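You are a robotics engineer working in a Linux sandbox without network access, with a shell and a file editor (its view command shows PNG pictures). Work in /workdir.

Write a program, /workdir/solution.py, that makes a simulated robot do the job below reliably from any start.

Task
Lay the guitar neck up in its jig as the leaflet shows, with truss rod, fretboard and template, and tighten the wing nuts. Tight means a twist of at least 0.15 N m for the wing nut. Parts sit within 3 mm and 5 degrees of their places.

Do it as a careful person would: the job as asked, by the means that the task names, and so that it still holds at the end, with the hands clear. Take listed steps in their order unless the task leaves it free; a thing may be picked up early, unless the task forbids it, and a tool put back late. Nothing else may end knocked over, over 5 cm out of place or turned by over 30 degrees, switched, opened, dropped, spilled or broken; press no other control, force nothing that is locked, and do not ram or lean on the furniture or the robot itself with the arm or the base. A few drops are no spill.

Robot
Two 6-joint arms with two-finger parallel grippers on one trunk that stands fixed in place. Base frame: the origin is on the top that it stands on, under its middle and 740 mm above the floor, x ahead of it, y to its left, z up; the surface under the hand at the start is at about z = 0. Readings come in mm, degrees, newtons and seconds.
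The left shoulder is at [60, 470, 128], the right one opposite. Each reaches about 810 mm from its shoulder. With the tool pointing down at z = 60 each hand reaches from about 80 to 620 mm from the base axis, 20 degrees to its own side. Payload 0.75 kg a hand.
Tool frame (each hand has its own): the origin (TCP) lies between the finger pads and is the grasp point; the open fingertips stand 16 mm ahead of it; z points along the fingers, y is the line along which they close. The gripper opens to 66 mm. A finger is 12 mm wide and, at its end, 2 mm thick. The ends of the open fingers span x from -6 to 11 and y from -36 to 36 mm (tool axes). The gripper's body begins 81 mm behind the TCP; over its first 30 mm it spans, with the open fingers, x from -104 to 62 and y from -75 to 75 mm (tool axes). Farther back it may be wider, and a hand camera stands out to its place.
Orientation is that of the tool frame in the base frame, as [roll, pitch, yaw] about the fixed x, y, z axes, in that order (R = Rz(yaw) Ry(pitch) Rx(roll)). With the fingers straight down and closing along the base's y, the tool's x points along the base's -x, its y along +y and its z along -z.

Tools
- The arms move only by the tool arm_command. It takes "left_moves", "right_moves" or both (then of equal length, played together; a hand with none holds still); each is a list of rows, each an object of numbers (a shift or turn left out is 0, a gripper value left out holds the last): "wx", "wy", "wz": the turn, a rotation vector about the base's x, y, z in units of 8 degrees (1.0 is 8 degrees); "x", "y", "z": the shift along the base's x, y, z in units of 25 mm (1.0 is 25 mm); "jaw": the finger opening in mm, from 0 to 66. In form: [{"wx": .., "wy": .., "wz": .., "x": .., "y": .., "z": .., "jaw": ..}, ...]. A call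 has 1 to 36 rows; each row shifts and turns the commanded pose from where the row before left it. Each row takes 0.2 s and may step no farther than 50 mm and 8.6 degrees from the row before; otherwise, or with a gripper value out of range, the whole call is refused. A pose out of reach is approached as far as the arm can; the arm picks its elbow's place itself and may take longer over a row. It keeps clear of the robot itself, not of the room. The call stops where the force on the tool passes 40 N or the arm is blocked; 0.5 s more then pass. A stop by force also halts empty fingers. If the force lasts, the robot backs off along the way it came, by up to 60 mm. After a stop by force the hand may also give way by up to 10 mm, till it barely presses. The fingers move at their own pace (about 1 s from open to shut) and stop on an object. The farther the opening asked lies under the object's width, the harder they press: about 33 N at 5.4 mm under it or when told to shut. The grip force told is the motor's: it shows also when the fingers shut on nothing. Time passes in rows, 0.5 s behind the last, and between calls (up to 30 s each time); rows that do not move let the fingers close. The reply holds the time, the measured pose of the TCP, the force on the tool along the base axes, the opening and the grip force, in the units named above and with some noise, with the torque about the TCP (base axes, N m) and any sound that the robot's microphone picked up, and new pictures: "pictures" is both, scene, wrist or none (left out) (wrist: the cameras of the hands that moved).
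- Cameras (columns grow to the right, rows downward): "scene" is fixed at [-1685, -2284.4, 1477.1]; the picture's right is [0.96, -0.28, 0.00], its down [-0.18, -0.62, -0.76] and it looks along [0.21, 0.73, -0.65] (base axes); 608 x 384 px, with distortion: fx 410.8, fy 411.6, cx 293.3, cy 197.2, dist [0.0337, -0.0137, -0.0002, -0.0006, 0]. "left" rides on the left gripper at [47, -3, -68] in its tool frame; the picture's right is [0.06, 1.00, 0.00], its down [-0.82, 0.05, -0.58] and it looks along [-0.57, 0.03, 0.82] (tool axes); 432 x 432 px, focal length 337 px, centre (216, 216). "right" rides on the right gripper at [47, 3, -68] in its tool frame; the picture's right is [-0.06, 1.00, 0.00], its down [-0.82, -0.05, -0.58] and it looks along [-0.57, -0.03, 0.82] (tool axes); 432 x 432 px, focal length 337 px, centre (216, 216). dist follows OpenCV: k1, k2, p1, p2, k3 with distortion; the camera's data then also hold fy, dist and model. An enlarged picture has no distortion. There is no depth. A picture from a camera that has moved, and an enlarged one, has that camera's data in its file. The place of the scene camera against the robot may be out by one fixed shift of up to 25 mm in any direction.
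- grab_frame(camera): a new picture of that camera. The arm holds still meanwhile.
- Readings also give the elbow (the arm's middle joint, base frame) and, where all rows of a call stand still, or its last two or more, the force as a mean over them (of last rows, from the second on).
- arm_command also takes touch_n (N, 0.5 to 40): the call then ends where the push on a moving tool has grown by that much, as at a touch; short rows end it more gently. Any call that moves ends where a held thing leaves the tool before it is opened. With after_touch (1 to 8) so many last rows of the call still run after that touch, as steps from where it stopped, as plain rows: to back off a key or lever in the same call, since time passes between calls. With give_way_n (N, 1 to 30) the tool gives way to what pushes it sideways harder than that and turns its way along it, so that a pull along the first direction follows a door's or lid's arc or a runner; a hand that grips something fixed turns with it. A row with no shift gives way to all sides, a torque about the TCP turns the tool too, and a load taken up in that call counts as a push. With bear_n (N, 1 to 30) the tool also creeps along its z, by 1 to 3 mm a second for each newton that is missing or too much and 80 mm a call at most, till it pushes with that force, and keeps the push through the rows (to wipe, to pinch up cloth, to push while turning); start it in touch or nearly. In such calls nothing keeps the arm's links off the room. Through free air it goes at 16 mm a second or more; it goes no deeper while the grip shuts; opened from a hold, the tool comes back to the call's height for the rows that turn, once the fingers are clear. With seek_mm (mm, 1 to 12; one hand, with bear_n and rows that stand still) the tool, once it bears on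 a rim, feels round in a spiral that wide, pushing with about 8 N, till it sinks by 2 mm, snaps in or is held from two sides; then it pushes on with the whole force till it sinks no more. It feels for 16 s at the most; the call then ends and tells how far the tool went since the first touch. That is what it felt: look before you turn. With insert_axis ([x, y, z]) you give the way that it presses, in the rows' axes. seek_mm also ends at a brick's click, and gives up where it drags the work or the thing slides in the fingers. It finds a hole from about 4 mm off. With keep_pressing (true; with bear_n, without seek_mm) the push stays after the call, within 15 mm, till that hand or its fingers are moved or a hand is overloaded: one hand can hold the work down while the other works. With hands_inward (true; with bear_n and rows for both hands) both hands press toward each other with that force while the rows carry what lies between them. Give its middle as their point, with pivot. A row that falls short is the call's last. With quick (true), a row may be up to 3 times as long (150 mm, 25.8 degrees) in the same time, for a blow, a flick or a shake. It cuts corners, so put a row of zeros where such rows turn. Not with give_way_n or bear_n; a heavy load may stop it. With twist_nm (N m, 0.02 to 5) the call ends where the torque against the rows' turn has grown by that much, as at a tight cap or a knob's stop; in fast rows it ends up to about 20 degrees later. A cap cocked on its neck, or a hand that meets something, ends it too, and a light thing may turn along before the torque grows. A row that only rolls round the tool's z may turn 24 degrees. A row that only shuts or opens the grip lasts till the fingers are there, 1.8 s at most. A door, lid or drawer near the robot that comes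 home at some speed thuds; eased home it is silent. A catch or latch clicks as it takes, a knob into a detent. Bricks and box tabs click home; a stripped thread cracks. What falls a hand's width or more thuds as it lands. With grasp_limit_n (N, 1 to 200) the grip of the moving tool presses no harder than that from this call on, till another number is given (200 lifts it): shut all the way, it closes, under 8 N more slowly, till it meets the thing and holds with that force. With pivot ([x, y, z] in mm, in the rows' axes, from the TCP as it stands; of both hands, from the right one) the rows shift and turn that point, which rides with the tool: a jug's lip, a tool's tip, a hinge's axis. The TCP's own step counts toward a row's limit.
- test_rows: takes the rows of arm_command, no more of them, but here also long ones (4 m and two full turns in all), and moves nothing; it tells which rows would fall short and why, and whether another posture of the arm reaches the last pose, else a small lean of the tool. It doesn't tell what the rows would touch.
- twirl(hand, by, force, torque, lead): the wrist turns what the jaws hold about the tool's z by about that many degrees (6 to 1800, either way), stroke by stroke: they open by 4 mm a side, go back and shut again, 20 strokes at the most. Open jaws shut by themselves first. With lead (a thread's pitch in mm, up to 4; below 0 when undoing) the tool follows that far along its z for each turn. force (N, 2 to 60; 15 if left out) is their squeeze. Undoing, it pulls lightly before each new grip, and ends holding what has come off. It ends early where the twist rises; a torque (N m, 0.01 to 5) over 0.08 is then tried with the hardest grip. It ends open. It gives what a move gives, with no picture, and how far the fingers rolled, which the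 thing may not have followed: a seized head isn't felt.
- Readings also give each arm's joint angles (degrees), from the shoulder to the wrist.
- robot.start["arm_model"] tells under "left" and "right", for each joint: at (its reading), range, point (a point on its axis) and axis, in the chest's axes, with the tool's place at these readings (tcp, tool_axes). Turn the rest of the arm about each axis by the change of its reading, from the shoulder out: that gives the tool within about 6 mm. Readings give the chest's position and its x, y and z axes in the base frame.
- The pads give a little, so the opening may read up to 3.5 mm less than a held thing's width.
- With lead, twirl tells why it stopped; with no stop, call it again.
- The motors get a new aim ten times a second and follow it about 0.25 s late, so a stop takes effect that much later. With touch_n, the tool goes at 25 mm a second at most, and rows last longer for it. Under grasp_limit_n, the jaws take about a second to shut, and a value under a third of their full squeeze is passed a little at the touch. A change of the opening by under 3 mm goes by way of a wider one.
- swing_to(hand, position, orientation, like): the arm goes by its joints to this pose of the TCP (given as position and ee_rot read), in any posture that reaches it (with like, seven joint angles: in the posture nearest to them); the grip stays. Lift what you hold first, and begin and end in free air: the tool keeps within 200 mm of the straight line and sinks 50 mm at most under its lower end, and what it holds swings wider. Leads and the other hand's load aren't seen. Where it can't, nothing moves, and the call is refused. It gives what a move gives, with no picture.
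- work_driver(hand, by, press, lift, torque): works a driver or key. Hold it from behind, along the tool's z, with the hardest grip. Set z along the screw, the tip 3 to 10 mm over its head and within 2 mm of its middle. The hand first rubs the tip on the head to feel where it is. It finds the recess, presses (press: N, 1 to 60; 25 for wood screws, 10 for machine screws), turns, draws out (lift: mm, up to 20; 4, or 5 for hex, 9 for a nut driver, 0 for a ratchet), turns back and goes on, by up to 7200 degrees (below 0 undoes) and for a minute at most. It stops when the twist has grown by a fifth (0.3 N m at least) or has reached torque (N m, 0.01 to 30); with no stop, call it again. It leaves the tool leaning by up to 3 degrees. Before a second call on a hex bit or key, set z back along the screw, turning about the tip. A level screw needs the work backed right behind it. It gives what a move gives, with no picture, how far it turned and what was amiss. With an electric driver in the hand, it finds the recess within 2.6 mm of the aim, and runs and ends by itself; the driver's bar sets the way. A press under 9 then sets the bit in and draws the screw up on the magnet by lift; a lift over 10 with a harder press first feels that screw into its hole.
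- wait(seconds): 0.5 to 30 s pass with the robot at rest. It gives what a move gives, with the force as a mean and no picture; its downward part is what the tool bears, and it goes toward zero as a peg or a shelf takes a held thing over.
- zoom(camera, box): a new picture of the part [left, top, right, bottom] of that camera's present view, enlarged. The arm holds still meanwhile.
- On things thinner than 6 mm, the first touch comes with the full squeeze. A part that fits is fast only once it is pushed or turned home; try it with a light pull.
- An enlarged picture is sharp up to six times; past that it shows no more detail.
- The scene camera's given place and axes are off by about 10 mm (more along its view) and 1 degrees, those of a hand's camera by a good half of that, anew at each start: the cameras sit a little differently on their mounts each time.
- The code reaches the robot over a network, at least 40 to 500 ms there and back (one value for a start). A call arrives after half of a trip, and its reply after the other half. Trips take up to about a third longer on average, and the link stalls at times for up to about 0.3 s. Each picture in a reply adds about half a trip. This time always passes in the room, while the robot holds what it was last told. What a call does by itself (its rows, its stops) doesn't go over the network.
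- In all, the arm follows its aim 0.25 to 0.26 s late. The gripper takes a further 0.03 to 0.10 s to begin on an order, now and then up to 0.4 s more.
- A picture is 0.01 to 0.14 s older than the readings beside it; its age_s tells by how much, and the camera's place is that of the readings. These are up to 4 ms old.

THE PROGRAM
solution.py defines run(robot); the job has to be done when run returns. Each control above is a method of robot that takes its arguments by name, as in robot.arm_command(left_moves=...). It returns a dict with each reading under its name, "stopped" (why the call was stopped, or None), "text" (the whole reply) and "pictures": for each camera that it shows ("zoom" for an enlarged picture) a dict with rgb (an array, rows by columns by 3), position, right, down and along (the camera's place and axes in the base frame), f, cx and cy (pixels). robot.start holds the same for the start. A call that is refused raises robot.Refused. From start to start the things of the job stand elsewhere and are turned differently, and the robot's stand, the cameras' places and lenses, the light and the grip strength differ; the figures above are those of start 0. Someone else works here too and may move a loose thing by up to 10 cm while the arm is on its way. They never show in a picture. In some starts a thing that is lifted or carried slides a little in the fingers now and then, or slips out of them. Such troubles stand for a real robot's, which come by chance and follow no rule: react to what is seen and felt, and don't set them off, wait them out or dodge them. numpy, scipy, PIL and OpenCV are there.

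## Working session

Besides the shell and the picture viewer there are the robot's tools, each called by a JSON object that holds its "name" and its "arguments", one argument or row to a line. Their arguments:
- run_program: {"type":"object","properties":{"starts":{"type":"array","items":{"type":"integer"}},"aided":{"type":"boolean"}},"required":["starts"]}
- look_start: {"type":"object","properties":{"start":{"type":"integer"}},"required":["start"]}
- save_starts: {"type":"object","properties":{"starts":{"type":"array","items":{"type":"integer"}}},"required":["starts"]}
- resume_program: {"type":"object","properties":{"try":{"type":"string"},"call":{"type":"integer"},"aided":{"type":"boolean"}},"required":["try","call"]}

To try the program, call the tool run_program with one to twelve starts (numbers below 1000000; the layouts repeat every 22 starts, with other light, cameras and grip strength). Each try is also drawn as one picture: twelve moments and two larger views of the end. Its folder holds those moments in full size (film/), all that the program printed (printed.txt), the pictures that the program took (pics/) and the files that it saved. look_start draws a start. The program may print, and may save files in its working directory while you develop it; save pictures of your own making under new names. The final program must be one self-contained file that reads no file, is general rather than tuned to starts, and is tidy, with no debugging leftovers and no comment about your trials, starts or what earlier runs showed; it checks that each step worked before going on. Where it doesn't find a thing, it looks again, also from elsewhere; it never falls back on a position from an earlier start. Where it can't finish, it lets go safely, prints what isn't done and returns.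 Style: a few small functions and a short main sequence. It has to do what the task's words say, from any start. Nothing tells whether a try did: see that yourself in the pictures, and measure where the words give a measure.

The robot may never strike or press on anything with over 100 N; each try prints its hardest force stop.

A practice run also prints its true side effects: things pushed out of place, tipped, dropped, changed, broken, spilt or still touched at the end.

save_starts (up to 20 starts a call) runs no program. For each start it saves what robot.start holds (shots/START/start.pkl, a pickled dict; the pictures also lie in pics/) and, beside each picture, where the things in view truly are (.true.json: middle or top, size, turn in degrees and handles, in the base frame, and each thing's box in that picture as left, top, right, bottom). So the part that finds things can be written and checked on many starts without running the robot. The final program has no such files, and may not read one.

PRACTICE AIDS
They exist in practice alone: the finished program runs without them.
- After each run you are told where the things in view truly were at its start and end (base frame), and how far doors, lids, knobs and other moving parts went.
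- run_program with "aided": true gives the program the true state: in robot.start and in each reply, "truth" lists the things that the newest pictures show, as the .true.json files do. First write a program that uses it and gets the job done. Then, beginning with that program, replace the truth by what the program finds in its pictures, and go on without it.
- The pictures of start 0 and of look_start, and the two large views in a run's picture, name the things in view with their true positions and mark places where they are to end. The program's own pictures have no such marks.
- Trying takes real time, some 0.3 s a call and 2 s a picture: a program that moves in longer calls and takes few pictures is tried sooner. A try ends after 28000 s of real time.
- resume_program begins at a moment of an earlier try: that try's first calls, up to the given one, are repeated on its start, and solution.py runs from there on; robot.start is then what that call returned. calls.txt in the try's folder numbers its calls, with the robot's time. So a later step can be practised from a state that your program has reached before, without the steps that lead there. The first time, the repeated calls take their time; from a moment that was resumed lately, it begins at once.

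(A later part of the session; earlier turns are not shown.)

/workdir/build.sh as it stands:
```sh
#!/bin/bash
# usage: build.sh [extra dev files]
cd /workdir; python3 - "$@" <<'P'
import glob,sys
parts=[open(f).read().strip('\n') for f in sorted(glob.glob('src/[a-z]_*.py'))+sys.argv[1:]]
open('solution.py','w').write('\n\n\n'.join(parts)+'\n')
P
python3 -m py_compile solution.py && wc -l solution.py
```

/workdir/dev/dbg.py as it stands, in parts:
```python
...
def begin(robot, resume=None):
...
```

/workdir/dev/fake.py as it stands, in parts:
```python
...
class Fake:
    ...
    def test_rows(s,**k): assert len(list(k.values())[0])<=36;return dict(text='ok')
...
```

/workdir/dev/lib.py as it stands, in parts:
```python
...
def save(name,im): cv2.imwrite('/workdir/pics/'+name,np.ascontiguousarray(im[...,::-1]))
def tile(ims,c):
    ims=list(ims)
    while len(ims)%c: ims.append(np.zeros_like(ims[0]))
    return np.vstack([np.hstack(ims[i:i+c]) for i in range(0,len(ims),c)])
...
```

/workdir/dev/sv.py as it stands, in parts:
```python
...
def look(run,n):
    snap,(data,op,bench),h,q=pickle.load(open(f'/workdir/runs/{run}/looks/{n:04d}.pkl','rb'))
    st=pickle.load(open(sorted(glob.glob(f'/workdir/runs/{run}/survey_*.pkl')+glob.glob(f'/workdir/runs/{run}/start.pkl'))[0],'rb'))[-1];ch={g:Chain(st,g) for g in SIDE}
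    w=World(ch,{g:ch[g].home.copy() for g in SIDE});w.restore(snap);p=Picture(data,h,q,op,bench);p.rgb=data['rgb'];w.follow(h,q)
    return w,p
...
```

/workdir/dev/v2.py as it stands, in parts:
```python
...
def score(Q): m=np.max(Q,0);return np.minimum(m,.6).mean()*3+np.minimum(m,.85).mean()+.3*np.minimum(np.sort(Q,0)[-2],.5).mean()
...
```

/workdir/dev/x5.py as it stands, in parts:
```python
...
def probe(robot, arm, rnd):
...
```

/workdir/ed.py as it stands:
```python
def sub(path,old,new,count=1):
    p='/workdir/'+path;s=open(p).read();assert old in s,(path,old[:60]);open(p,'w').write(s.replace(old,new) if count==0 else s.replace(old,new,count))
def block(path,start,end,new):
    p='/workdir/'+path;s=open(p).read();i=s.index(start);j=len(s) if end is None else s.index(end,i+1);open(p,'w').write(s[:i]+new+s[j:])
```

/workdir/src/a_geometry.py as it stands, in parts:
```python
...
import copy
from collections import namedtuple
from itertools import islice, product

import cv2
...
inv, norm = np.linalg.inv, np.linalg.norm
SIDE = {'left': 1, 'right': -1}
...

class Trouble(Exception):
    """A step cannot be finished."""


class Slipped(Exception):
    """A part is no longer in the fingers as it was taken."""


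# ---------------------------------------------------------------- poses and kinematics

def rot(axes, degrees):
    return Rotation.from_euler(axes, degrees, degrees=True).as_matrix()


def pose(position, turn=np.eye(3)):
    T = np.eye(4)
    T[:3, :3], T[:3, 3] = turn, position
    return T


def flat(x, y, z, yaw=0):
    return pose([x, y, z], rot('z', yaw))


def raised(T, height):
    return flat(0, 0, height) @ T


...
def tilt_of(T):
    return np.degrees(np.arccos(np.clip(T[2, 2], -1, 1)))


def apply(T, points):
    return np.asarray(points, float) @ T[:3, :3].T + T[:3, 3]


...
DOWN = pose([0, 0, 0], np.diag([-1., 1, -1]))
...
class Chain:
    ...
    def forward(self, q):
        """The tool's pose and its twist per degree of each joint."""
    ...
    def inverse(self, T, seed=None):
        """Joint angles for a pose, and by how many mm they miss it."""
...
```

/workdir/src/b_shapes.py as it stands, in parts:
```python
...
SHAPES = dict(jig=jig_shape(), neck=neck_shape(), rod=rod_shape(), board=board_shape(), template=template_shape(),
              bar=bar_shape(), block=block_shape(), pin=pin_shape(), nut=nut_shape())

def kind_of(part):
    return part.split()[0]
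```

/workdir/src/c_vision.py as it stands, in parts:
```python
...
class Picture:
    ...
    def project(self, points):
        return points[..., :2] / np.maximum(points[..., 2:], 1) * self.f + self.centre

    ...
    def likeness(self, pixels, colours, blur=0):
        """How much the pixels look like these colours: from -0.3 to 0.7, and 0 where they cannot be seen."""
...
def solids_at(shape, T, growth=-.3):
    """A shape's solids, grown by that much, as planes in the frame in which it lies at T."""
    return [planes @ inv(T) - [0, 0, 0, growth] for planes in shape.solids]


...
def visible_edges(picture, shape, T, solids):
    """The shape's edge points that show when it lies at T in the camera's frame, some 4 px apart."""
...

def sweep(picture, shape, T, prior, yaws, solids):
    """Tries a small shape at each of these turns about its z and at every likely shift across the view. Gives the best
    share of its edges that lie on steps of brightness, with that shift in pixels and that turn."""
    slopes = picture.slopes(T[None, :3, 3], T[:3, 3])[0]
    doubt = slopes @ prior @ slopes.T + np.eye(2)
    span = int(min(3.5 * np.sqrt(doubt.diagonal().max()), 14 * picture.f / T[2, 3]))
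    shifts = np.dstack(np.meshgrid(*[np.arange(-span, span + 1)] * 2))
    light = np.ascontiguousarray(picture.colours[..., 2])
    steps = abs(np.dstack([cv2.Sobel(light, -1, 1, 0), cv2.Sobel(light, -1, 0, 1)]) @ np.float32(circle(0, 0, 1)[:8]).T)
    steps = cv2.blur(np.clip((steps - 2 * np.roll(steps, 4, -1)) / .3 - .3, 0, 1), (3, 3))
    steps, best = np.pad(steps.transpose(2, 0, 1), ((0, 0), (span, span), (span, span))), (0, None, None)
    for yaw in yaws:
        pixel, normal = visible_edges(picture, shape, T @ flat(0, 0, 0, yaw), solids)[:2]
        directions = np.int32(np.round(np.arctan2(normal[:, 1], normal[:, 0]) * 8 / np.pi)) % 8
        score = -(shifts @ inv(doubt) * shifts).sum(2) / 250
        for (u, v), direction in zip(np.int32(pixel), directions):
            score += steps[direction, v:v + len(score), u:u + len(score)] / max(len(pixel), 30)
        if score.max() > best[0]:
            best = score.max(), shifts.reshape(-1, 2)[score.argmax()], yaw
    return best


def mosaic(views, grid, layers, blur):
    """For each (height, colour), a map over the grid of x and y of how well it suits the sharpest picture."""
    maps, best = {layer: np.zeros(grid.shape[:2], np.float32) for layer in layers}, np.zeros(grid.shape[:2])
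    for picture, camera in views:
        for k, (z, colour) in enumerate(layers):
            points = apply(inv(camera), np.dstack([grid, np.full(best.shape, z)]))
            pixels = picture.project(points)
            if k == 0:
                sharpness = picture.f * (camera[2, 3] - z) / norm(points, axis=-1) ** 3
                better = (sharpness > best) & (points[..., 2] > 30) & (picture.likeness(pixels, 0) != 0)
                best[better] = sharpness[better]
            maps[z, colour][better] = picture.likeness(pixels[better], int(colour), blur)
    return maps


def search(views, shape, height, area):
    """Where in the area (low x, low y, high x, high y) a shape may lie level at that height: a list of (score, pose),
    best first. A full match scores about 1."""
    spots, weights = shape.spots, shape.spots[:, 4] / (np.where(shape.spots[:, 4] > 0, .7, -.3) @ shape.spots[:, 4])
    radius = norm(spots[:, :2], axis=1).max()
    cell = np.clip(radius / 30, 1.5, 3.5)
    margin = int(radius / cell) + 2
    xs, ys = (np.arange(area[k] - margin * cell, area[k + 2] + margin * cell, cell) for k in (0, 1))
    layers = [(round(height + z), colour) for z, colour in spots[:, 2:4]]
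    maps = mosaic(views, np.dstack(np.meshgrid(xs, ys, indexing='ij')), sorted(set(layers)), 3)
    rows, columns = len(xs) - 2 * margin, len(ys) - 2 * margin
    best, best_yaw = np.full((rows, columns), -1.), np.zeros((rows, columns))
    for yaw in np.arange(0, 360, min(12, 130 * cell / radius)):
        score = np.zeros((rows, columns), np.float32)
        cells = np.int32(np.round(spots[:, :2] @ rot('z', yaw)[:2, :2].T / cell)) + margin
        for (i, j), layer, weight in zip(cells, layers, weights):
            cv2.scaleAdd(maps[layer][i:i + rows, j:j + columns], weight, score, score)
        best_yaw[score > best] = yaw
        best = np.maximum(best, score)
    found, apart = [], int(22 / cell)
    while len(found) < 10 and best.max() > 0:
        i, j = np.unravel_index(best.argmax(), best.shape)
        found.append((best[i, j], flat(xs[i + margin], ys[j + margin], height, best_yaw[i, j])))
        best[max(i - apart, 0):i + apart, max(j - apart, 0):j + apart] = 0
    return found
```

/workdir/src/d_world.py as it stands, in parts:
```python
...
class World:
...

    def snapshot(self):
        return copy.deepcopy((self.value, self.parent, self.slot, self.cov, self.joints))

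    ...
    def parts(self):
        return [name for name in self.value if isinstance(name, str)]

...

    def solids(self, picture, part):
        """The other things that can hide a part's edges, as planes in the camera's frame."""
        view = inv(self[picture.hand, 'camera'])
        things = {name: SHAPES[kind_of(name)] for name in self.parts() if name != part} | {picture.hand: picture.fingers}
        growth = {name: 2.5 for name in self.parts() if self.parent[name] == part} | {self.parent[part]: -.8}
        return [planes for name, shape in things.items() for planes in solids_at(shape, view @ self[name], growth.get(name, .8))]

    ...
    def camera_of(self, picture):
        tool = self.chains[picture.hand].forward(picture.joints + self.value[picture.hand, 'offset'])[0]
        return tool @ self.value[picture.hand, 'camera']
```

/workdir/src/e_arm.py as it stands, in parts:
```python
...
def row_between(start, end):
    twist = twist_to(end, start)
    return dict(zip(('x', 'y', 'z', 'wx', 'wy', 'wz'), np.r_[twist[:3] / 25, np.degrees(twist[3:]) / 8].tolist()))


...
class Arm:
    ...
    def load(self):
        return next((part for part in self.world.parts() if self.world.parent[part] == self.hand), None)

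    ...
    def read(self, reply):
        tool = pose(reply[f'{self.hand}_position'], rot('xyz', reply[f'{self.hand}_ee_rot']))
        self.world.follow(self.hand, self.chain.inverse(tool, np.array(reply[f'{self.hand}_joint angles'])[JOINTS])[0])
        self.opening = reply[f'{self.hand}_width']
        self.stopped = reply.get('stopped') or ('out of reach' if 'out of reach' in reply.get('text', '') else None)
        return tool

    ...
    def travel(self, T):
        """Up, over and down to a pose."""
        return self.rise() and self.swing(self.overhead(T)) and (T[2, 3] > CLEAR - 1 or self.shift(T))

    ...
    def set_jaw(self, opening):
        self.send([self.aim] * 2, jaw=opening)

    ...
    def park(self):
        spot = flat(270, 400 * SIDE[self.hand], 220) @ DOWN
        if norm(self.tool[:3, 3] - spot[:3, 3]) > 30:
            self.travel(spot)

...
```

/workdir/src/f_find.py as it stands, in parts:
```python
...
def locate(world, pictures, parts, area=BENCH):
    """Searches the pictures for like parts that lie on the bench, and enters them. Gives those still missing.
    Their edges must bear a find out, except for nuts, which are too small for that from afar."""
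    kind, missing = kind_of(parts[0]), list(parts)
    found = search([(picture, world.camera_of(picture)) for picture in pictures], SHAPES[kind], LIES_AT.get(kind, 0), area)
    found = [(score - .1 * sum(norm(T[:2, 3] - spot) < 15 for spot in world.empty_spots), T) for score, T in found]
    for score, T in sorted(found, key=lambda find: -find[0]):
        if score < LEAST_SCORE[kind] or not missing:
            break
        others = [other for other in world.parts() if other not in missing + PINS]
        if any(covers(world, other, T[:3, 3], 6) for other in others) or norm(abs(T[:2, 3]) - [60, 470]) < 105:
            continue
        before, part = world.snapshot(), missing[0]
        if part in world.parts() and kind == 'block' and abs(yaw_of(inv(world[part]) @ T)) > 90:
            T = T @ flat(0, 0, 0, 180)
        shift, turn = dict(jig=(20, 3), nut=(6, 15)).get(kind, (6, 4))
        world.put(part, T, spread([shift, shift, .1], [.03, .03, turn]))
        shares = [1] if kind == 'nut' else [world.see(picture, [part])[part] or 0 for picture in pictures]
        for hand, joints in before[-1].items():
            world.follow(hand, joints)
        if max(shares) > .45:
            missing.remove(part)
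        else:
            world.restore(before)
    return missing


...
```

```bash
cd /workdir; cp -r src src_bak_020; cat > dev/x8.py <<'E'
def run(robot):
    world, arms = begin(robot); rnd = np.random.default_rng(int(abs(robot.start['left_position'][0]) * 100)); out = []
    for arm in arms: arm.park()
    arm = arms[int(rnd.random() < .3)]; side = SIDE[arm.hand]
    arm.travel(flat(260, 150 * side, 200) @ DOWN)
    for jaw in (28, 66):
      arm.set_jaw(jaw)
      for k in range(130):
        tilt, lean, z = rnd.choice([0, 0, 0, -30, -15, 15, 30]), rnd.choice([0, 0, 0, -12, 12]), rnd.choice([16.5, 16.5, 55, 150])
        az = np.radians(rnd.uniform(-30, 70) * side)
        R = rot('z', rnd.uniform(-180, 180)) @ rot('xy', [lean, tilt]) @ DOWN[:3, :3]
        Ts = [pose([r * np.cos(az), r * np.sin(az), z], R) for r in [240, 210] + list(range(180, 44, -5))]
        q, miss = arm.chain.inverse(Ts[0])
        if miss > .1 or abs(q[5]) > 165: continue
        path = [arm.chain.forward(a)[0] for a in np.linspace(arm.aim, q, 6)] + Ts[1:]
        try: r = robot.test_rows(**{arm.hand + '_moves': [row_between(a, b) for a, b in zip(path, path[1:])]})['text']
        except robot.Refused as e: r = str(e)
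        out.append((arm.hand, jaw, path[1:], r))
    pickle.dump(out, open('probe.pkl', 'wb')); print(len(out), out[0][3], out[1][3])
E
./build.sh dev/dbg.py dev/x8.py
```

```text
1773 solution.py
```

{"name": "run_program", "arguments": {
  "starts": [21,20],
  "aided": true
}}

```text
start 21: the program ran to its end; ended at 98 s after 223 calls; force stops 0; side effects: none; picture: runs/021_start21/film.png
truly, at the start (base frame, mm): routed neck blank middle [239.0, -70.0, 13.0], turned -90.0 degrees; truss rod middle [460.0, 59.0, 17.0], turned -92.0 degrees; drilled fretboard middle [523.0, 56.0, 15.0], turned -92.0 degrees; peghead template middle [542.0, -386.0, 15.0], turned -98.0 degrees; clamp bar middle [513.0, -205.0, 8.0], turned -90.0 degrees; clamp bar middle [513.0, -265.0, 8.0], turned -90.0 degrees; fretboard rest middle [498.0, 57.0, 6.0], turned -92.0 degrees; leaflet middle [684.0, -66.0, 133.0], turned -90.0 degrees
truly, at the end (base frame, mm): routed neck blank middle [239.0, -70.0, 13.0], turned -90.0 degrees; truss rod middle [460.0, 59.0, 17.0], turned -92.0 degrees; drilled fretboard middle [523.0, 56.0, 15.0], turned -92.0 degrees; peghead template middle [542.0, -386.0, 15.0], turned -98.0 degrees; clamp bar middle [513.0, -205.0, 8.0], turned -90.0 degrees; clamp bar middle [513.0, -265.0, 8.0], turned -90.0 degrees; lower cross brace middle [368.0, 505.0, 8.0], turned 0.0 degrees; straight brace middle [518.0, 470.0, 8.0], turned -90.0 degrees; fretboard rest middle [498.0, 57.0, 6.0], turned -92.0 degrees; leaflet middle [684.0, -66.0, 133.0], turned -90.0 degrees
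[4 8s] jaw 28 tool [ 257.7 -152.   194.3] give [-2.27 -1.99 -5.72 -0.7   0.7  -0.09] F [-1.3, -2.8, -1.6] M [-0.04, 0.06, 0.05] w 28.2
[5 56s] jaw 66 tool [ 257.4 -149.9  195.5] give [-2.59  0.11 -4.51 -0.5   0.5   0.  ] F [-1.8, -2.3, -0.8] M [0.04, -0.07, 0.04] w 65.9
218 every row is in reach right hand would fall short: row 24, 25, 26, 27, 28, 29, 30, 31, 32, 33, 34 (row 24: the arm would meet the robot's body; short by 7.0 mm and 0.0 degrees; no clear posture reaches the last pose from here)

start 20: the program ran to its end; ended at 24 s after 223 calls; force stops 0; side effects: none; picture: runs/021_start20/film.png
truly, at the start (base frame, mm): routed neck blank middle [182.0, -113.0, 13.0], turned -92.0 degrees; truss rod middle [418.0, 87.0, 17.0], turned -90.0 degrees; locating pin middle [348.0, -469.0, 22.0], turned 95.0 degrees; drilled fretboard middle [481.0, 87.0, 15.0], turned -90.0 degrees; peghead template middle [481.0, -426.0, 15.0], turned -74.0 degrees; clamp bar middle [476.0, -187.0, 8.0], turned -89.0 degrees; clamp bar middle [465.0, -262.0, 8.0], turned -82.0 degrees; fretboard rest middle [456.0, 87.0, 6.0], turned -90.0 degrees; pin block middle [326.0, -471.0, 9.0], turned -85.0 degrees; template rest middle [481.0, -424.0, 6.0], turned -74.0 degrees; leaflet middle [646.0, -95.0, 133.0], turned -90.0 degrees
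truly, at the end (base frame, mm): routed neck blank middle [182.0, -113.0, 13.0], turned -92.0 degrees; truss rod middle [418.0, 87.0, 17.0], turned -90.0 degrees; drilled fretboard middle [481.0, 87.0, 15.0], turned -90.0 degrees; peghead template middle [481.0, -426.0, 15.0], turned -74.0 degrees; clamp bar middle [476.0, -187.0, 8.0], turned -89.0 degrees; clamp bar middle [465.0, -262.0, 8.0], turned -82.0 degrees; fretboard rest middle [456.0, 87.0, 6.0], turned -90.0 degrees; pin block middle [326.0, -471.0, 9.0], turned -85.0 degrees; leaflet middle [646.0, -95.0, 133.0], turned -90.0 degrees
[4 7s] jaw 28 tool [ 256.6 -151.6  195.1] give [-3.38 -1.6  -4.92 -0.7   0.7   0.01] F [-3.2, -4.5, -2.4] M [0.02, -0.06, -0.03] w 28.1
[5 16s] jaw 66 tool [ 257.3 -151.2  195.8] give [-2.68 -1.2  -4.22 -0.6   0.6   0.  ] F [-1.5, -3.7, -1.0] M [0.03, 0.05, 0.01] w 66.0
218 right hand would fall short: row 22, 23, 24, 25, 26, 27, 28, 29, 30, 31, 32, 33, 34 (row 22: the arm would meet the robot's body; short by 4.0 mm and 0.0 degrees; no clear posture reaches the last pose from here) right hand would fall short: row 23, 24, 25, 26, 27, 28, 29, 30, 31, 32, 33, 34 (row 23: the arm would meet the robot's body; short by 4.0 mm and 0.0 degrees; no clear posture reaches the last pose from here)
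```

```bash
cd /workdir; cat > dev/a8.py <<'E'
exec(open('/workdir/dev/lib.py').read())
import re
D=[]
for s in (20,21):
    for h,jaw,path,r in pickle.load(open(f'runs/021_start{s}/probe.pkl','rb')):
        m=re.search(r'\(row (\d+): ([^;]*); short by ([\d.]+)',r)
        if m and ('body' not in m[2] or int(m[1])<8): print(r[:200]); continue
        k=int(m[1])-1 if m else None
        T=path[k] if m else path[-1]
        D.append((s,h,jaw,T,k is not None,float(m[3]) if m else 0))
pickle.dump(D,open('dev/mast.pkl','wb'))
for z in (16.5,55,150):
  for jaw in (28,66):
    rows=[]
    for s,h,j,T,hit,sh in D:
        if abs(T[2,3]-z)<1 and j==jaw and tilt_of(T@DOWN)<1:
            o=apply(inv(T),[0,0,T[2,3]]); rows.append((round(np.degrees(np.arctan2(o[1],o[0]))),round(norm(o[:2])),s,hit))
    print(z,jaw,' '.join(f'{a}:{r}{"" if hit else "ok"}({s%10})' for a,r,s,hit in sorted(rows)))
E
python3 dev/a8.py
```

```text
right hand would fall short: row 7, 8, 9, 10, 11, 12, 13, 14, 15, 16, 17, 18, 19, 20, 21, 22, 23, 24, 25, 26, 27, 28, 29, 30, 31, 32, 33, 34 (row 7: the arm would meet the robot's body; short by 8.0 m
right hand would fall short: row 21, 22, 23, 24, 25, 26, 27, 28, 29, 30, 31, 32, 33, 34 (row 21: joint 6 at its end (1 is at the shoulder); short by 7.0 mm and 1.0 degrees; no clear posture reaches th
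right hand would fall short: row 32, 33, 34 (row 32: joint 6 at its end (1 is at the shoulder); short by 7.0 mm and 1.0 degrees; no clear posture reaches the last pose from here; it does with the tool
right hand would fall short: row 23, 24, 25, 26, 27, 28, 29, 30, 31, 32, 33, 34 (row 23: joint 6 at its end (1 is at the shoulder); short by 7.0 mm and 1.0 degrees; no clear posture reaches the last p
right hand would fall short: row 13, 14, 15, 16, 17, 18, 19, 20, 21, 22, 23, 24, 25, 26, 27, 28, 29, 30, 31, 32, 33, 34 (row 13: joint 6 at its end (1 is at the shoulder); short by 8.0 mm and 1.0 degr
right hand would fall short: row 7, 8, 9, 10, 11, 12, 13, 14, 15, 16, 17, 18, 19, 20, 21, 22, 23, 24, 25, 26, 27, 28, 29, 30, 31, 32, 33, 34 (row 7: the arm would meet the robot's body; short by 9.0 m
right hand would fall short: row 7, 8, 9, 10, 11, 12, 13, 14, 15, 16, 17, 18, 19, 20, 21, 22, 23, 24, 25, 26, 27, 28, 29, 30, 31, 32, 33, 34 (row 7: the arm would meet the robot's body; short by 13.0 
right hand would fall short: row 20, 21, 22, 23, 24, 25, 26, 27, 28, 29, 30, 31, 32, 33, 34 (row 20: joint 6 at its end (1 is at the shoulder); short by 6.0 mm and 1.0 degrees; no clear posture reache
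right hand would fall short: row 7, 8, 9, 10, 11, 12, 13, 14, 15, 16, 17, 18, 19, 20, 21, 22, 23, 24, 25, 26, 27, 28, 29, 30, 31, 32, 33, 34 (row 7: the arm would meet the robot's body; short by 18.0 
right hand would fall short: row 20, 21, 22, 23, 24, 25, 26, 27, 28, 29, 30, 31, 32, 33, 34 (row 20: joint 6 at its end (1 is at the shoulder); short by 7.0 mm and 1.0 degrees; no clear posture reache
right hand would fall short: row 13, 14, 15, 16, 17, 18, 19, 20, 21, 22, 23, 24, 25, 26, 27, 28, 29, 30, 31, 32, 33, 34 (row 13: joint 6 at its end (1 is at the shoulder); short by 8.0 mm and 1.0 degr
right hand would fall short: row 27, 28, 29, 30, 31, 32, 33, 34 (row 27: joint 6 at its end (1 is at the shoulder); short by 6.0 mm and 0.0 degrees; no clear posture reaches the last pose from here; i
right hand would fall short: row 20, 21, 22, 23, 24, 25, 26, 27, 28, 29, 30, 31, 32, 33, 34 (row 20: joint 6 at its end (1 is at the shoulder); short by 7.0 mm and 1.0 degrees; no clear posture reache
right hand would fall short: row 16, 17, 18, 19, 20, 21, 22, 23, 24, 25, 26, 27, 28, 29, 30, 31, 32, 33, 34 (row 16: joint 6 at its end (1 is at the shoulder); short by 7.0 mm and 1.0 degrees; no clea
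right hand would fall short: row 7, 8, 9, 10, 11, 12, 13, 14, 15, 16, 17, 18, 19, 20, 21, 22, 23, 24, 25, 26, 27, 28, 29, 30, 31, 32, 33, 34 (row 7: the arm would meet the robot's body; short by 9.0 m
right hand would fall short: row 24, 25, 26, 27, 28, 29, 30, 31, 32, 33, 34 (row 24: joint 6 at its end (1 is at the shoulder); short by 7.0 mm and 1.0 degrees; no clear posture reaches the last pose 
right hand would fall short: row 7, 8, 9, 10, 11, 12, 13, 14, 15, 16, 17, 18, 19, 20, 21, 22, 23, 24, 25, 26, 27, 28, 29, 30, 31, 32, 33, 34 (row 7: the arm would meet the robot's body; short by 13.0 
right hand would fall short: row 10, 11, 12, 13, 14, 15, 16, 17, 18, 19, 20, 21, 22, 23, 24, 25, 26, 27, 28, 29, 30, 31, 32, 33, 34 (row 10: joint 6 at its end (1 is at the shoulder); short by 7.0 mm 
16.5 28 -117:95(1) -111:105(0) -107:105(0) -104:105(0) -78:105(0) -61:90(0) -35:80(0) -33:80(0) -16:80(0) -13:80(1) -11:80(0) -9:85(1) -6:80(0) 14:80(1) 17:85(1) 30:80(0) 69:100(1) 82:105(0) 85:105(0) 93:105(0) 95:105(0) 128:90(1) 135:85(0) 135:85(1) 143:80(1) 155:95(0) 168:115(0) 173:120(0) 175:120(1) 178:120(1)
16.5 66 -159:105(0) -153:105(0) -152:80(1) -149:80(0) -127:100(1) -122:105(0) -121:105(1) -74:105(1) -68:105(1) -64:105(0) -55:100(0) -40:90(1) -38:85(1) -31:80(1) -25:75(0) -7:85(1) 4:85(0) 8:85(1) 8:85(1) 28:75(1) 33:80(1) 43:90(0) 53:100(0) 71:105(1) 76:105(0) 118:105(1) 119:105(0) 133:95(0) 148:80(0) 159:100(0)
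55 28 -180:105(1) -177:115(1) -151:85(0) -148:75(0) -100:85(0) -97:80(1) -87:80(1) -41:70(0) -23:60(1) -17:60(0) -7:60(1) 8:60(0) 25:65(0) 87:80(0) 88:80(1) 107:85(1) 112:80(1) 134:70(1) 148:60(1) 163:95(1) 174:110(0)
55 66 -174:105(0) -173:105(0) -90:85(0) 3:65(0) 52:85(0) 69:90(0) 78:85(1) 99:85(1) 109:90(0) 168:100(1)
150 28 -172:75(0) -172:75(0) -159:90(0) -135:70(0) -112:45ok(1) -20:45ok(1) -10:45ok(1) 11:45ok(1) 35:45ok(0) 66:45ok(1) 97:50(0) 107:50(1) 117:45ok(1) 140:45ok(0) 156:45ok(1)
150 66 -179:75(0) -175:80(0) -152:70(0) -131:45ok(0) -90:55(1) -88:55(1) -24:45ok(1) 6:45ok(0) 63:45(1) 100:65(0) 109:55(1) 122:50(0) 141:45ok(1) 157:45ok(1) 158:55(1)
```

View /workdir/runs/021_start21/film.png

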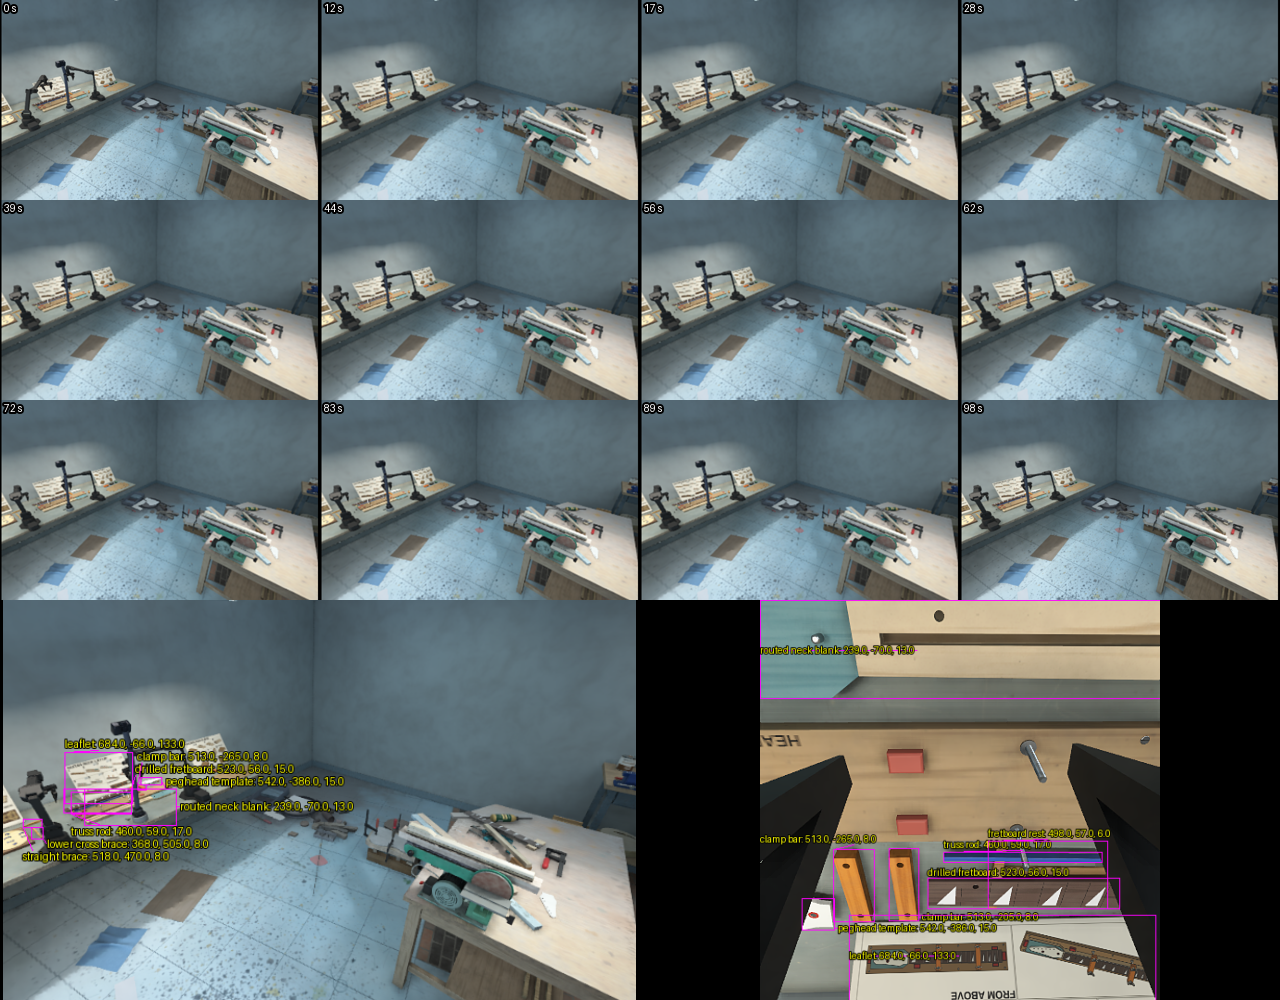

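```bash
cd /workdir; cat > dev/a9.py <<'E'
exec(open('/workdir/dev/lib.py').read())
D=pickle.load(open('dev/mast.pkl','rb'))
MAST=np.array([(0,0,z) for z in range(0,300,20)])
def room(T,op):
    p=apply(inv(T),MAST)
    body=norm(np.maximum(abs(p-[-21,0,-96])-[83,75,15],0),axis=1).min()
    return body,norm(apply(T,[0,0,16])[:2])
for z in (16.5,55,150):
  for jaw in (28,66):
    R=np.array([[*room(T,j),tilt_of(T@DOWN)] for s,h,j,T,hit,sh in D if hit and j==jaw and abs(T[2,3]-z)<1])
    R=R[np.argsort(-R[:,0])]; print(z,jaw,len(R),' '.join(f'{a:.0f}/{b:.0f}/{c:.0f}' for a,b,c in R[:22]))
E
python3 dev/a9.py
```

```text
16.5 28 119 45/57/32 41/53/30 41/47/30 36/63/32 30/113/30 30/105/15 30/105/15 30/105/0 30/105/0 30/105/0 29/105/0 29/124/30 28/90/32 28/128/12 28/130/30 28/112/15 28/89/19 28/107/30 28/105/0 27/106/15 27/107/30 27/105/0
16.5 66 105 41/75/30 41/53/30 40/98/19 40/47/30 39/92/19 39/92/12 37/42/32 37/92/12 37/42/30 35/86/32 32/169/15 32/37/30 32/129/30 31/92/12 30/111/15 30/164/15 30/106/30 27/112/15 27/170/19 27/129/19 27/105/0 26/91/12
55 28 51 54/62/30 28/183/30 25/62/19 23/184/32 21/178/30 18/126/32 17/67/15 15/67/19 11/115/0 11/52/30 10/62/12 10/128/32 9/85/0 6/85/0 5/110/0 5/80/0 5/80/0 5/80/0 4/80/0 3/67/12 3/65/12 2/122/12
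55 66 41 55/75/32 30/82/12 29/82/12 26/87/30 24/65/19 15/90/15 13/73/32 11/91/15 10/90/0 10/110/30 10/85/0 10/86/30 10/58/30 9/85/15 9/90/0 9/85/0 8/85/0 7/91/32 5/103/12 3/80/19 3/65/0 3/94/15
150 28 15 0/75/0 0/90/0 0/50/0 0/63/15 0/47/15 0/68/12 0/68/12 0/47/19 0/75/0 0/70/0 0/70/32 0/67/30 0/50/0 0/81/12 0/51/15
150 66 28 11/93/30 0/88/32 0/70/0 0/81/12 0/41/19 0/53/32 0/59/32 0/104/15 0/68/12 0/50/0 0/75/0 0/80/0 0/42/15 0/65/0 0/76/30 0/55/0 0/73/12 0/55/0 0/88/12 0/67/30 0/55/0 0/45/0
```

```bash
cd /workdir; cat > e1.py <<'E'
from ed import *
sub('src/a_geometry.py','from collections import namedtuple\nfrom itertools import islice, product','from collections import namedtuple\nfrom contextlib import suppress\nfrom itertools import product')
block('src/a_geometry.py','class Trouble','# -----','''class Trouble(Exception):
    """A step cannot be finished."""


class Mishap(Exception):
    """A part is not where or how it should be; the step is worth another try."""


class Slipped(Mishap):
    """A part is no longer in the fingers as it was taken."""


def expect(condition, complaint):
    if not condition:
        raise Mishap(complaint)


''')
sub('src/b_shapes.py','''def kind_of(part):
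    return part.split()[0]
''','''def kind_of(part):
    return part.split()[0]


def fallen(kind, middle, spin, roll):
    """The pose of a part that has fallen over, against the spot under its middle."""
    T = pose([0, 0, 0], rot('zx', [spin, roll])) @ flat(0, 0, -middle)
    return raised(T, -apply(T, SHAPES[kind].edges[:, :3])[:, 2].min())


FALLEN = dict(nut=[fallen('nut', 10, *angles) for angles in ((18, 90), (-18, 90), (0, 120))],
              pin=[fallen('pin', 13, 0, 90)], bar=[fallen('bar', 8, 90, 90)])


def rests(kind):
    """The ways in which a part can lie, upright first."""
    return [np.eye(4)] + FALLEN.get(kind, [])


def rest_of(kind, T):
    return min(rests(kind), key=lambda rest: tilt_of(T @ inv(rest)))
''')
sub('src/c_vision.py','''def sweep(picture, shape, T, prior, yaws, solids):
    """Tries a small shape at each of these turns about its z and at every likely shift across the view. Gives the best
    share of its edges that lie on steps of brightness, with that shift in pixels and that turn."""''','''def sweep(picture, shape, T, prior, turns, solids):
    """Tries a small shape in each of these poses against T and at every likely shift across the view. Gives the best
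    share of its edges that lie on steps of brightness, with that shift in pixels and that pose."""''')
sub('src/c_vision.py','''    for yaw in yaws:
        pixel, normal = visible_edges(picture, shape, T @ flat(0, 0, 0, yaw), solids)[:2]''','''    for turn in turns:
        pixel, normal = visible_edges(picture, shape, T @ turn, solids)[:2]''')
sub('src/c_vision.py','[score.argmax()], yaw','[score.argmax()], turn')
block('src/c_vision.py','def mosaic','    rows, columns = len(xs)','''def mosaic(views, grid, layers):
    """For each (height, colour), a map of how well it suits the sharpest picture that far over the grid's points."""
    maps, best = {layer: np.zeros(grid.shape[:2], np.float32) for layer in layers}, np.zeros(grid.shape[:2])
    for picture, camera in views:
        for k, (z, colour) in enumerate(layers):
            points = apply(inv(camera), grid + [0, 0, z])
            pixels = picture.project(points)
            if k == 0:
                sharpness = picture.f * (camera[2, 3] - z) / norm(points, axis=-1) ** 3
                better = (sharpness > best) & (points[..., 2] > 30) & (picture.likeness(pixels, 0) != 0)
                best[better] = sharpness[better]
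            maps[z, colour][better] = picture.likeness(pixels[better], int(colour), 3)
    return maps


def search(views, shape, rest, floor, area):
    """Where in the area (low x, low y, high x, high y) a shape may lie in that way on a floor, which is a height or
    a function that gives it: a list of (score, pose), best first. A full match scores about 1."""
    spots, weights = apply(rest, shape.spots[:, :3]), shape.spots[:, 4]
    weights = weights / (np.where(weights > 0, .7, -.3) @ weights)
    radius = norm(spots[:, :2], axis=1).max()
    cell = np.clip(radius / 30, 1.5, 3.5)
    margin = int(radius / cell) + 2
    xs, ys = (np.arange(area[k] - margin * cell, area[k + 2] + margin * cell, cell) for k in (0, 1))
    grid = np.dstack(np.meshgrid(xs, ys, [0], indexing='ij'))
    grid[..., 2] = floor(grid[..., :2]) if callable(floor) else floor
    layers = list(zip(spots[:, 2].round(), shape.spots[:, 3]))
    maps = mosaic(views, grid, sorted(set(layers)))
''')
sub('src/c_vision.py',"flat(xs[i + margin], ys[j + margin], height, best_yaw[i, j])))","flat(*grid[i + margin, j + margin], best_yaw[i, j]) @ rest))")
sub('src/d_world.py','''    def snapshot(self):''','''    def forget(self, name):
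        self.value.pop(name, None)

    def snapshot(self):''')
sub('src/d_world.py','''    def solids(self, picture, part):''','''    def top(self, points):
        """The height of the bench, or of the parts on it, at these x and y."""
        top = np.zeros(points.shape[:-1])
        for planes in (planes for part in self.parts() for planes in solids_at(SHAPES[kind_of(part)], self[part], 0)):
            up = planes[:, 2] + 1e-9
            cut = -(points @ planes[:, :2].T + planes[:, 3]) / up
            low, high = cut[..., up < 0].max(-1), cut[..., up > 0].min(-1)
            top = np.maximum(top, high * (high > low))
        return top

    def solids(self, picture, part):''')
E
python3 e1.py; sed -i "s/search(\[(picture, world.camera_of(picture)) for picture in pictures\], SHAPES\[kind\], LIES_AT/search([(picture, world.camera_of(picture)) for picture in pictures], SHAPES[kind], np.eye(4), LIES_AT/" src/f_find.py
cat > dev/b1.py <<'E'
exec(open('/workdir/dev/sv.py').read())
import re,ast
def drops():
    for s in (1,12,20,21):
        txt=open(f'/workdir/runs/020_start{s}/printed.txt').read()
        for blk in txt.split('] DROP ')[1:]:
            m=re.search(r'LANDED (.*?) (\d+) (\{.*\})',blk)
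            if not m: continue
            at=np.array(re.search(r'\((.*?) yaw',blk)[1].split(','),float)
            yield f'020_start{s}',m[1],int(m[2]),ast.literal_eval(m[3]),at,[int(x) for x in re.findall(r'CLOSE .*? (\d+) \[',blk)]
def getlook(run,n):
    w,p=look(run,n)
    for q in w.parts():
        if w[q][2,3]<-500: w.forget(q)
    return w,p
E
cat > dev/b2.py <<'E'
exec(open('/workdir/dev/b1.py').read())
ims=[]
for run,part,n,t,at,close in drops():
    kind=kind_of(part)
    if kind not in sys.argv[1:]: continue
    w,p=getlook(run,n); out=[]
    for rest in rests(kind)[:2 if kind=='pin' else 1]:
        out+=search([(p,w.camera_of(p))],SHAPES[kind],rest,w.top,np.r_[at[:2]-170,at[:2]+170])
    out.sort(key=lambda f:-f[0])
    c=np.array(t['centre'])
    print(run,part,n,c,t['tilt'],' '.join(f"{'*' if norm(apply(T,[0,0,10])[:2]-c[:2])<14 else ''}{s:.2f}:{T[0,3]:.0f},{T[1,3]:.0f},{T[2,3]:.0f}{'L' if tilt_of(T)>45 else ''}" for s,T in out[:7]))
    u=p.project(apply(inv(w.camera_of(p)),c));im=cv2.getRectSubPix(p.rgb,(80,80),tuple(map(float,u)));ims.append(cv2.resize(im,None,fx=3,fy=3,interpolation=cv2.INTER_CUBIC)[::-1,::-1])
save('a.png',tile(ims,6))
E
OMP_NUM_THREADS=1 python3 dev/b2.py nut pin
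```

```text
020_start1 pin 0 68 [233. -66.  13.] 0 *0.36:227,-68,0 0.23:340,-1,21L 0.16:314,-3,18 0.15:138,-22,0 0.15:369,-230,26 0.15:332,-110,34 0.12:360,-112,37L
020_start1 nut 0 93 [353. 313.  46.] 123 0.58:445,163,0 0.53:467,174,21 0.41:464,205,0 0.38:490,163,0 0.36:317,322,18 *0.36:347,321,40 0.34:466,243,0
020_start1 pin 1 115 [ 332. -205.   37.] 89 *0.96:319,-205,18 *0.92:349,-203,37L 0.70:403,-307,18 0.67:361,-302,18 0.56:447,-67,0 0.50:302,-194,21L 0.46:486,-82,0
020_start1 nut 1 140 [353. 313.  46.] 123 0.55:441,158,0 0.53:462,163,0 0.49:416,113,18 0.47:464,443,0 0.46:318,124,18 0.44:464,203,0 0.42:317,320,18
020_start1 nut 2 175 [167. 222.   7.] 90 *0.83:161,219,0 0.49:320,321,18 0.42:300,207,0 0.40:359,326,40 0.40:300,234,0 0.39:411,119,18 0.37:300,159,0
020_start1 nut 3 202 [240. 254.   7.] 90 *0.90:238,252,0 0.84:163,221,0 0.39:300,222,0 0.38:324,116,18 0.36:300,198,0 0.36:300,323,0 0.36:147,322,0
020_start12 pin 0 74 [ 377. -237.   47.] 0 *0.73:372,-238,34 0.55:489,-238,16 0.40:463,-155,16 *0.39:386,-226,36L 0.35:487,-247,19L 0.35:383,-151,21L 0.27:391,-157,18
020_start12 nut 0 98 [441. 286.  10.] 90 0.95:429,444,10 0.72:321,168,18 *0.65:441,286,0 0.53:326,316,0 0.48:417,163,18 0.45:414,316,0 0.40:524,336,18
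020_start12 pin 1 119 [ 377. -237.   47.] 0 0.82:460,-297,0 0.82:445,-289,3L 0.60:493,-236,16 0.54:466,-155,16 0.37:489,-246,19L 0.34:454,-139,19L 0.30:417,-151,21L
020_start12 nut 1 147 [217. 208.   9.] 0 *0.97:217,207,0 0.79:292,42,10 0.56:306,306,0 0.41:306,283,0 0.40:303,64,0 0.38:306,261,0 0.38:304,109,0
020_start12 nut 2 172 [245.  75.   9.] 0 *0.98:244,74,0 0.87:294,41,10 0.63:223,201,0 0.53:408,-34,18 0.43:412,171,18 0.39:327,-39,18 0.33:366,98,40
020_start12 nut 3 227 [350.  40.  49.] 0 0.81:296,38,0 0.62:323,-35,18 0.56:468,-23,0 0.54:477,-133,0 0.51:470,116,0 0.49:474,77,0 *0.49:344,31,40
020_start20 pin 0 72 [ 324. -198.   53.] 0 *0.80:331,-194,40 0.65:430,-186,16 0.56:476,-60,3L 0.55:420,-264,16 0.53:398,-65,3L *0.50:322,-202,42L 0.45:426,-65,3L
020_start20 nut 0 97 [288. 291.   9.] 0 0.90:199,275,10 *0.85:296,296,0 0.60:290,273,0 0.55:367,273,0 0.54:400,453,0 0.54:425,252,21 0.52:403,246,0
020_start20 pin 1 120 [ 217. -213.   13.] 0 *0.74:224,-210,0 0.67:333,-194,40 0.50:352,-187,43L *0.36:217,-224,3L 0.27:386,-74,18 0.15:315,-245,34 0.15:138,-132,0
020_start20 nut 1 154 [238. 241.   9.] 0 0.87:293,295,0 *0.86:247,246,0 0.59:290,273,0 0.55:281,121,18 0.49:401,240,0 0.39:389,111,0 0.36:268,270,0
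020_start20 nut 2 179 [238. 241.   9.] 0 0.88:296,296,0 *0.84:247,245,0 0.63:292,274,0 0.58:253,148,0 0.48:284,121,18 0.39:380,121,18 0.37:256,125,0
020_start20 nut 3 202 [333. 141.  49.] 0 0.78:251,143,0 0.52:402,239,0 *0.45:341,144,39 0.44:425,231,21 0.42:369,125,18 0.41:492,291,18 0.40:431,290,0
020_start21 pin 0 70 [ 353. -219.   53.] 0 *0.75:356,-214,40 0.62:495,-88,3L 0.58:463,-91,3L 0.48:489,-81,0 0.48:453,-208,0 0.47:455,-258,0 0.45:434,-97,0
020_start21 nut 0 93 [315. 339.   9.] 0 0.96:281,359,0 *0.92:310,342,10 0.64:415,270,0 0.60:358,504,0 0.59:409,504,0 0.59:397,456,0 0.59:386,504,0
020_start21 pin 1 118 [ 238. -217.   13.] 0 *0.83:241,-213,0 0.51:357,-214,40 *0.41:225,-222,3L 0.31:344,-216,43L 0.15:162,-138,0 0.14:346,-271,34 0.14:367,-288,34
020_start21 nut 1 142 [371. 286.   7.] 90 0.87:308,340,10 *0.85:368,288,0 0.83:279,358,0 0.54:327,271,0 0.49:405,273,0 0.47:413,121,18 0.46:452,220,0
020_start21 nut 2 164 [219.  97.   7.] 90 0.97:279,358,0 *0.85:216,104,0 0.72:363,287,0 0.61:298,259,0 0.42:298,236,0 0.39:319,272,0 0.37:334,112,18
```

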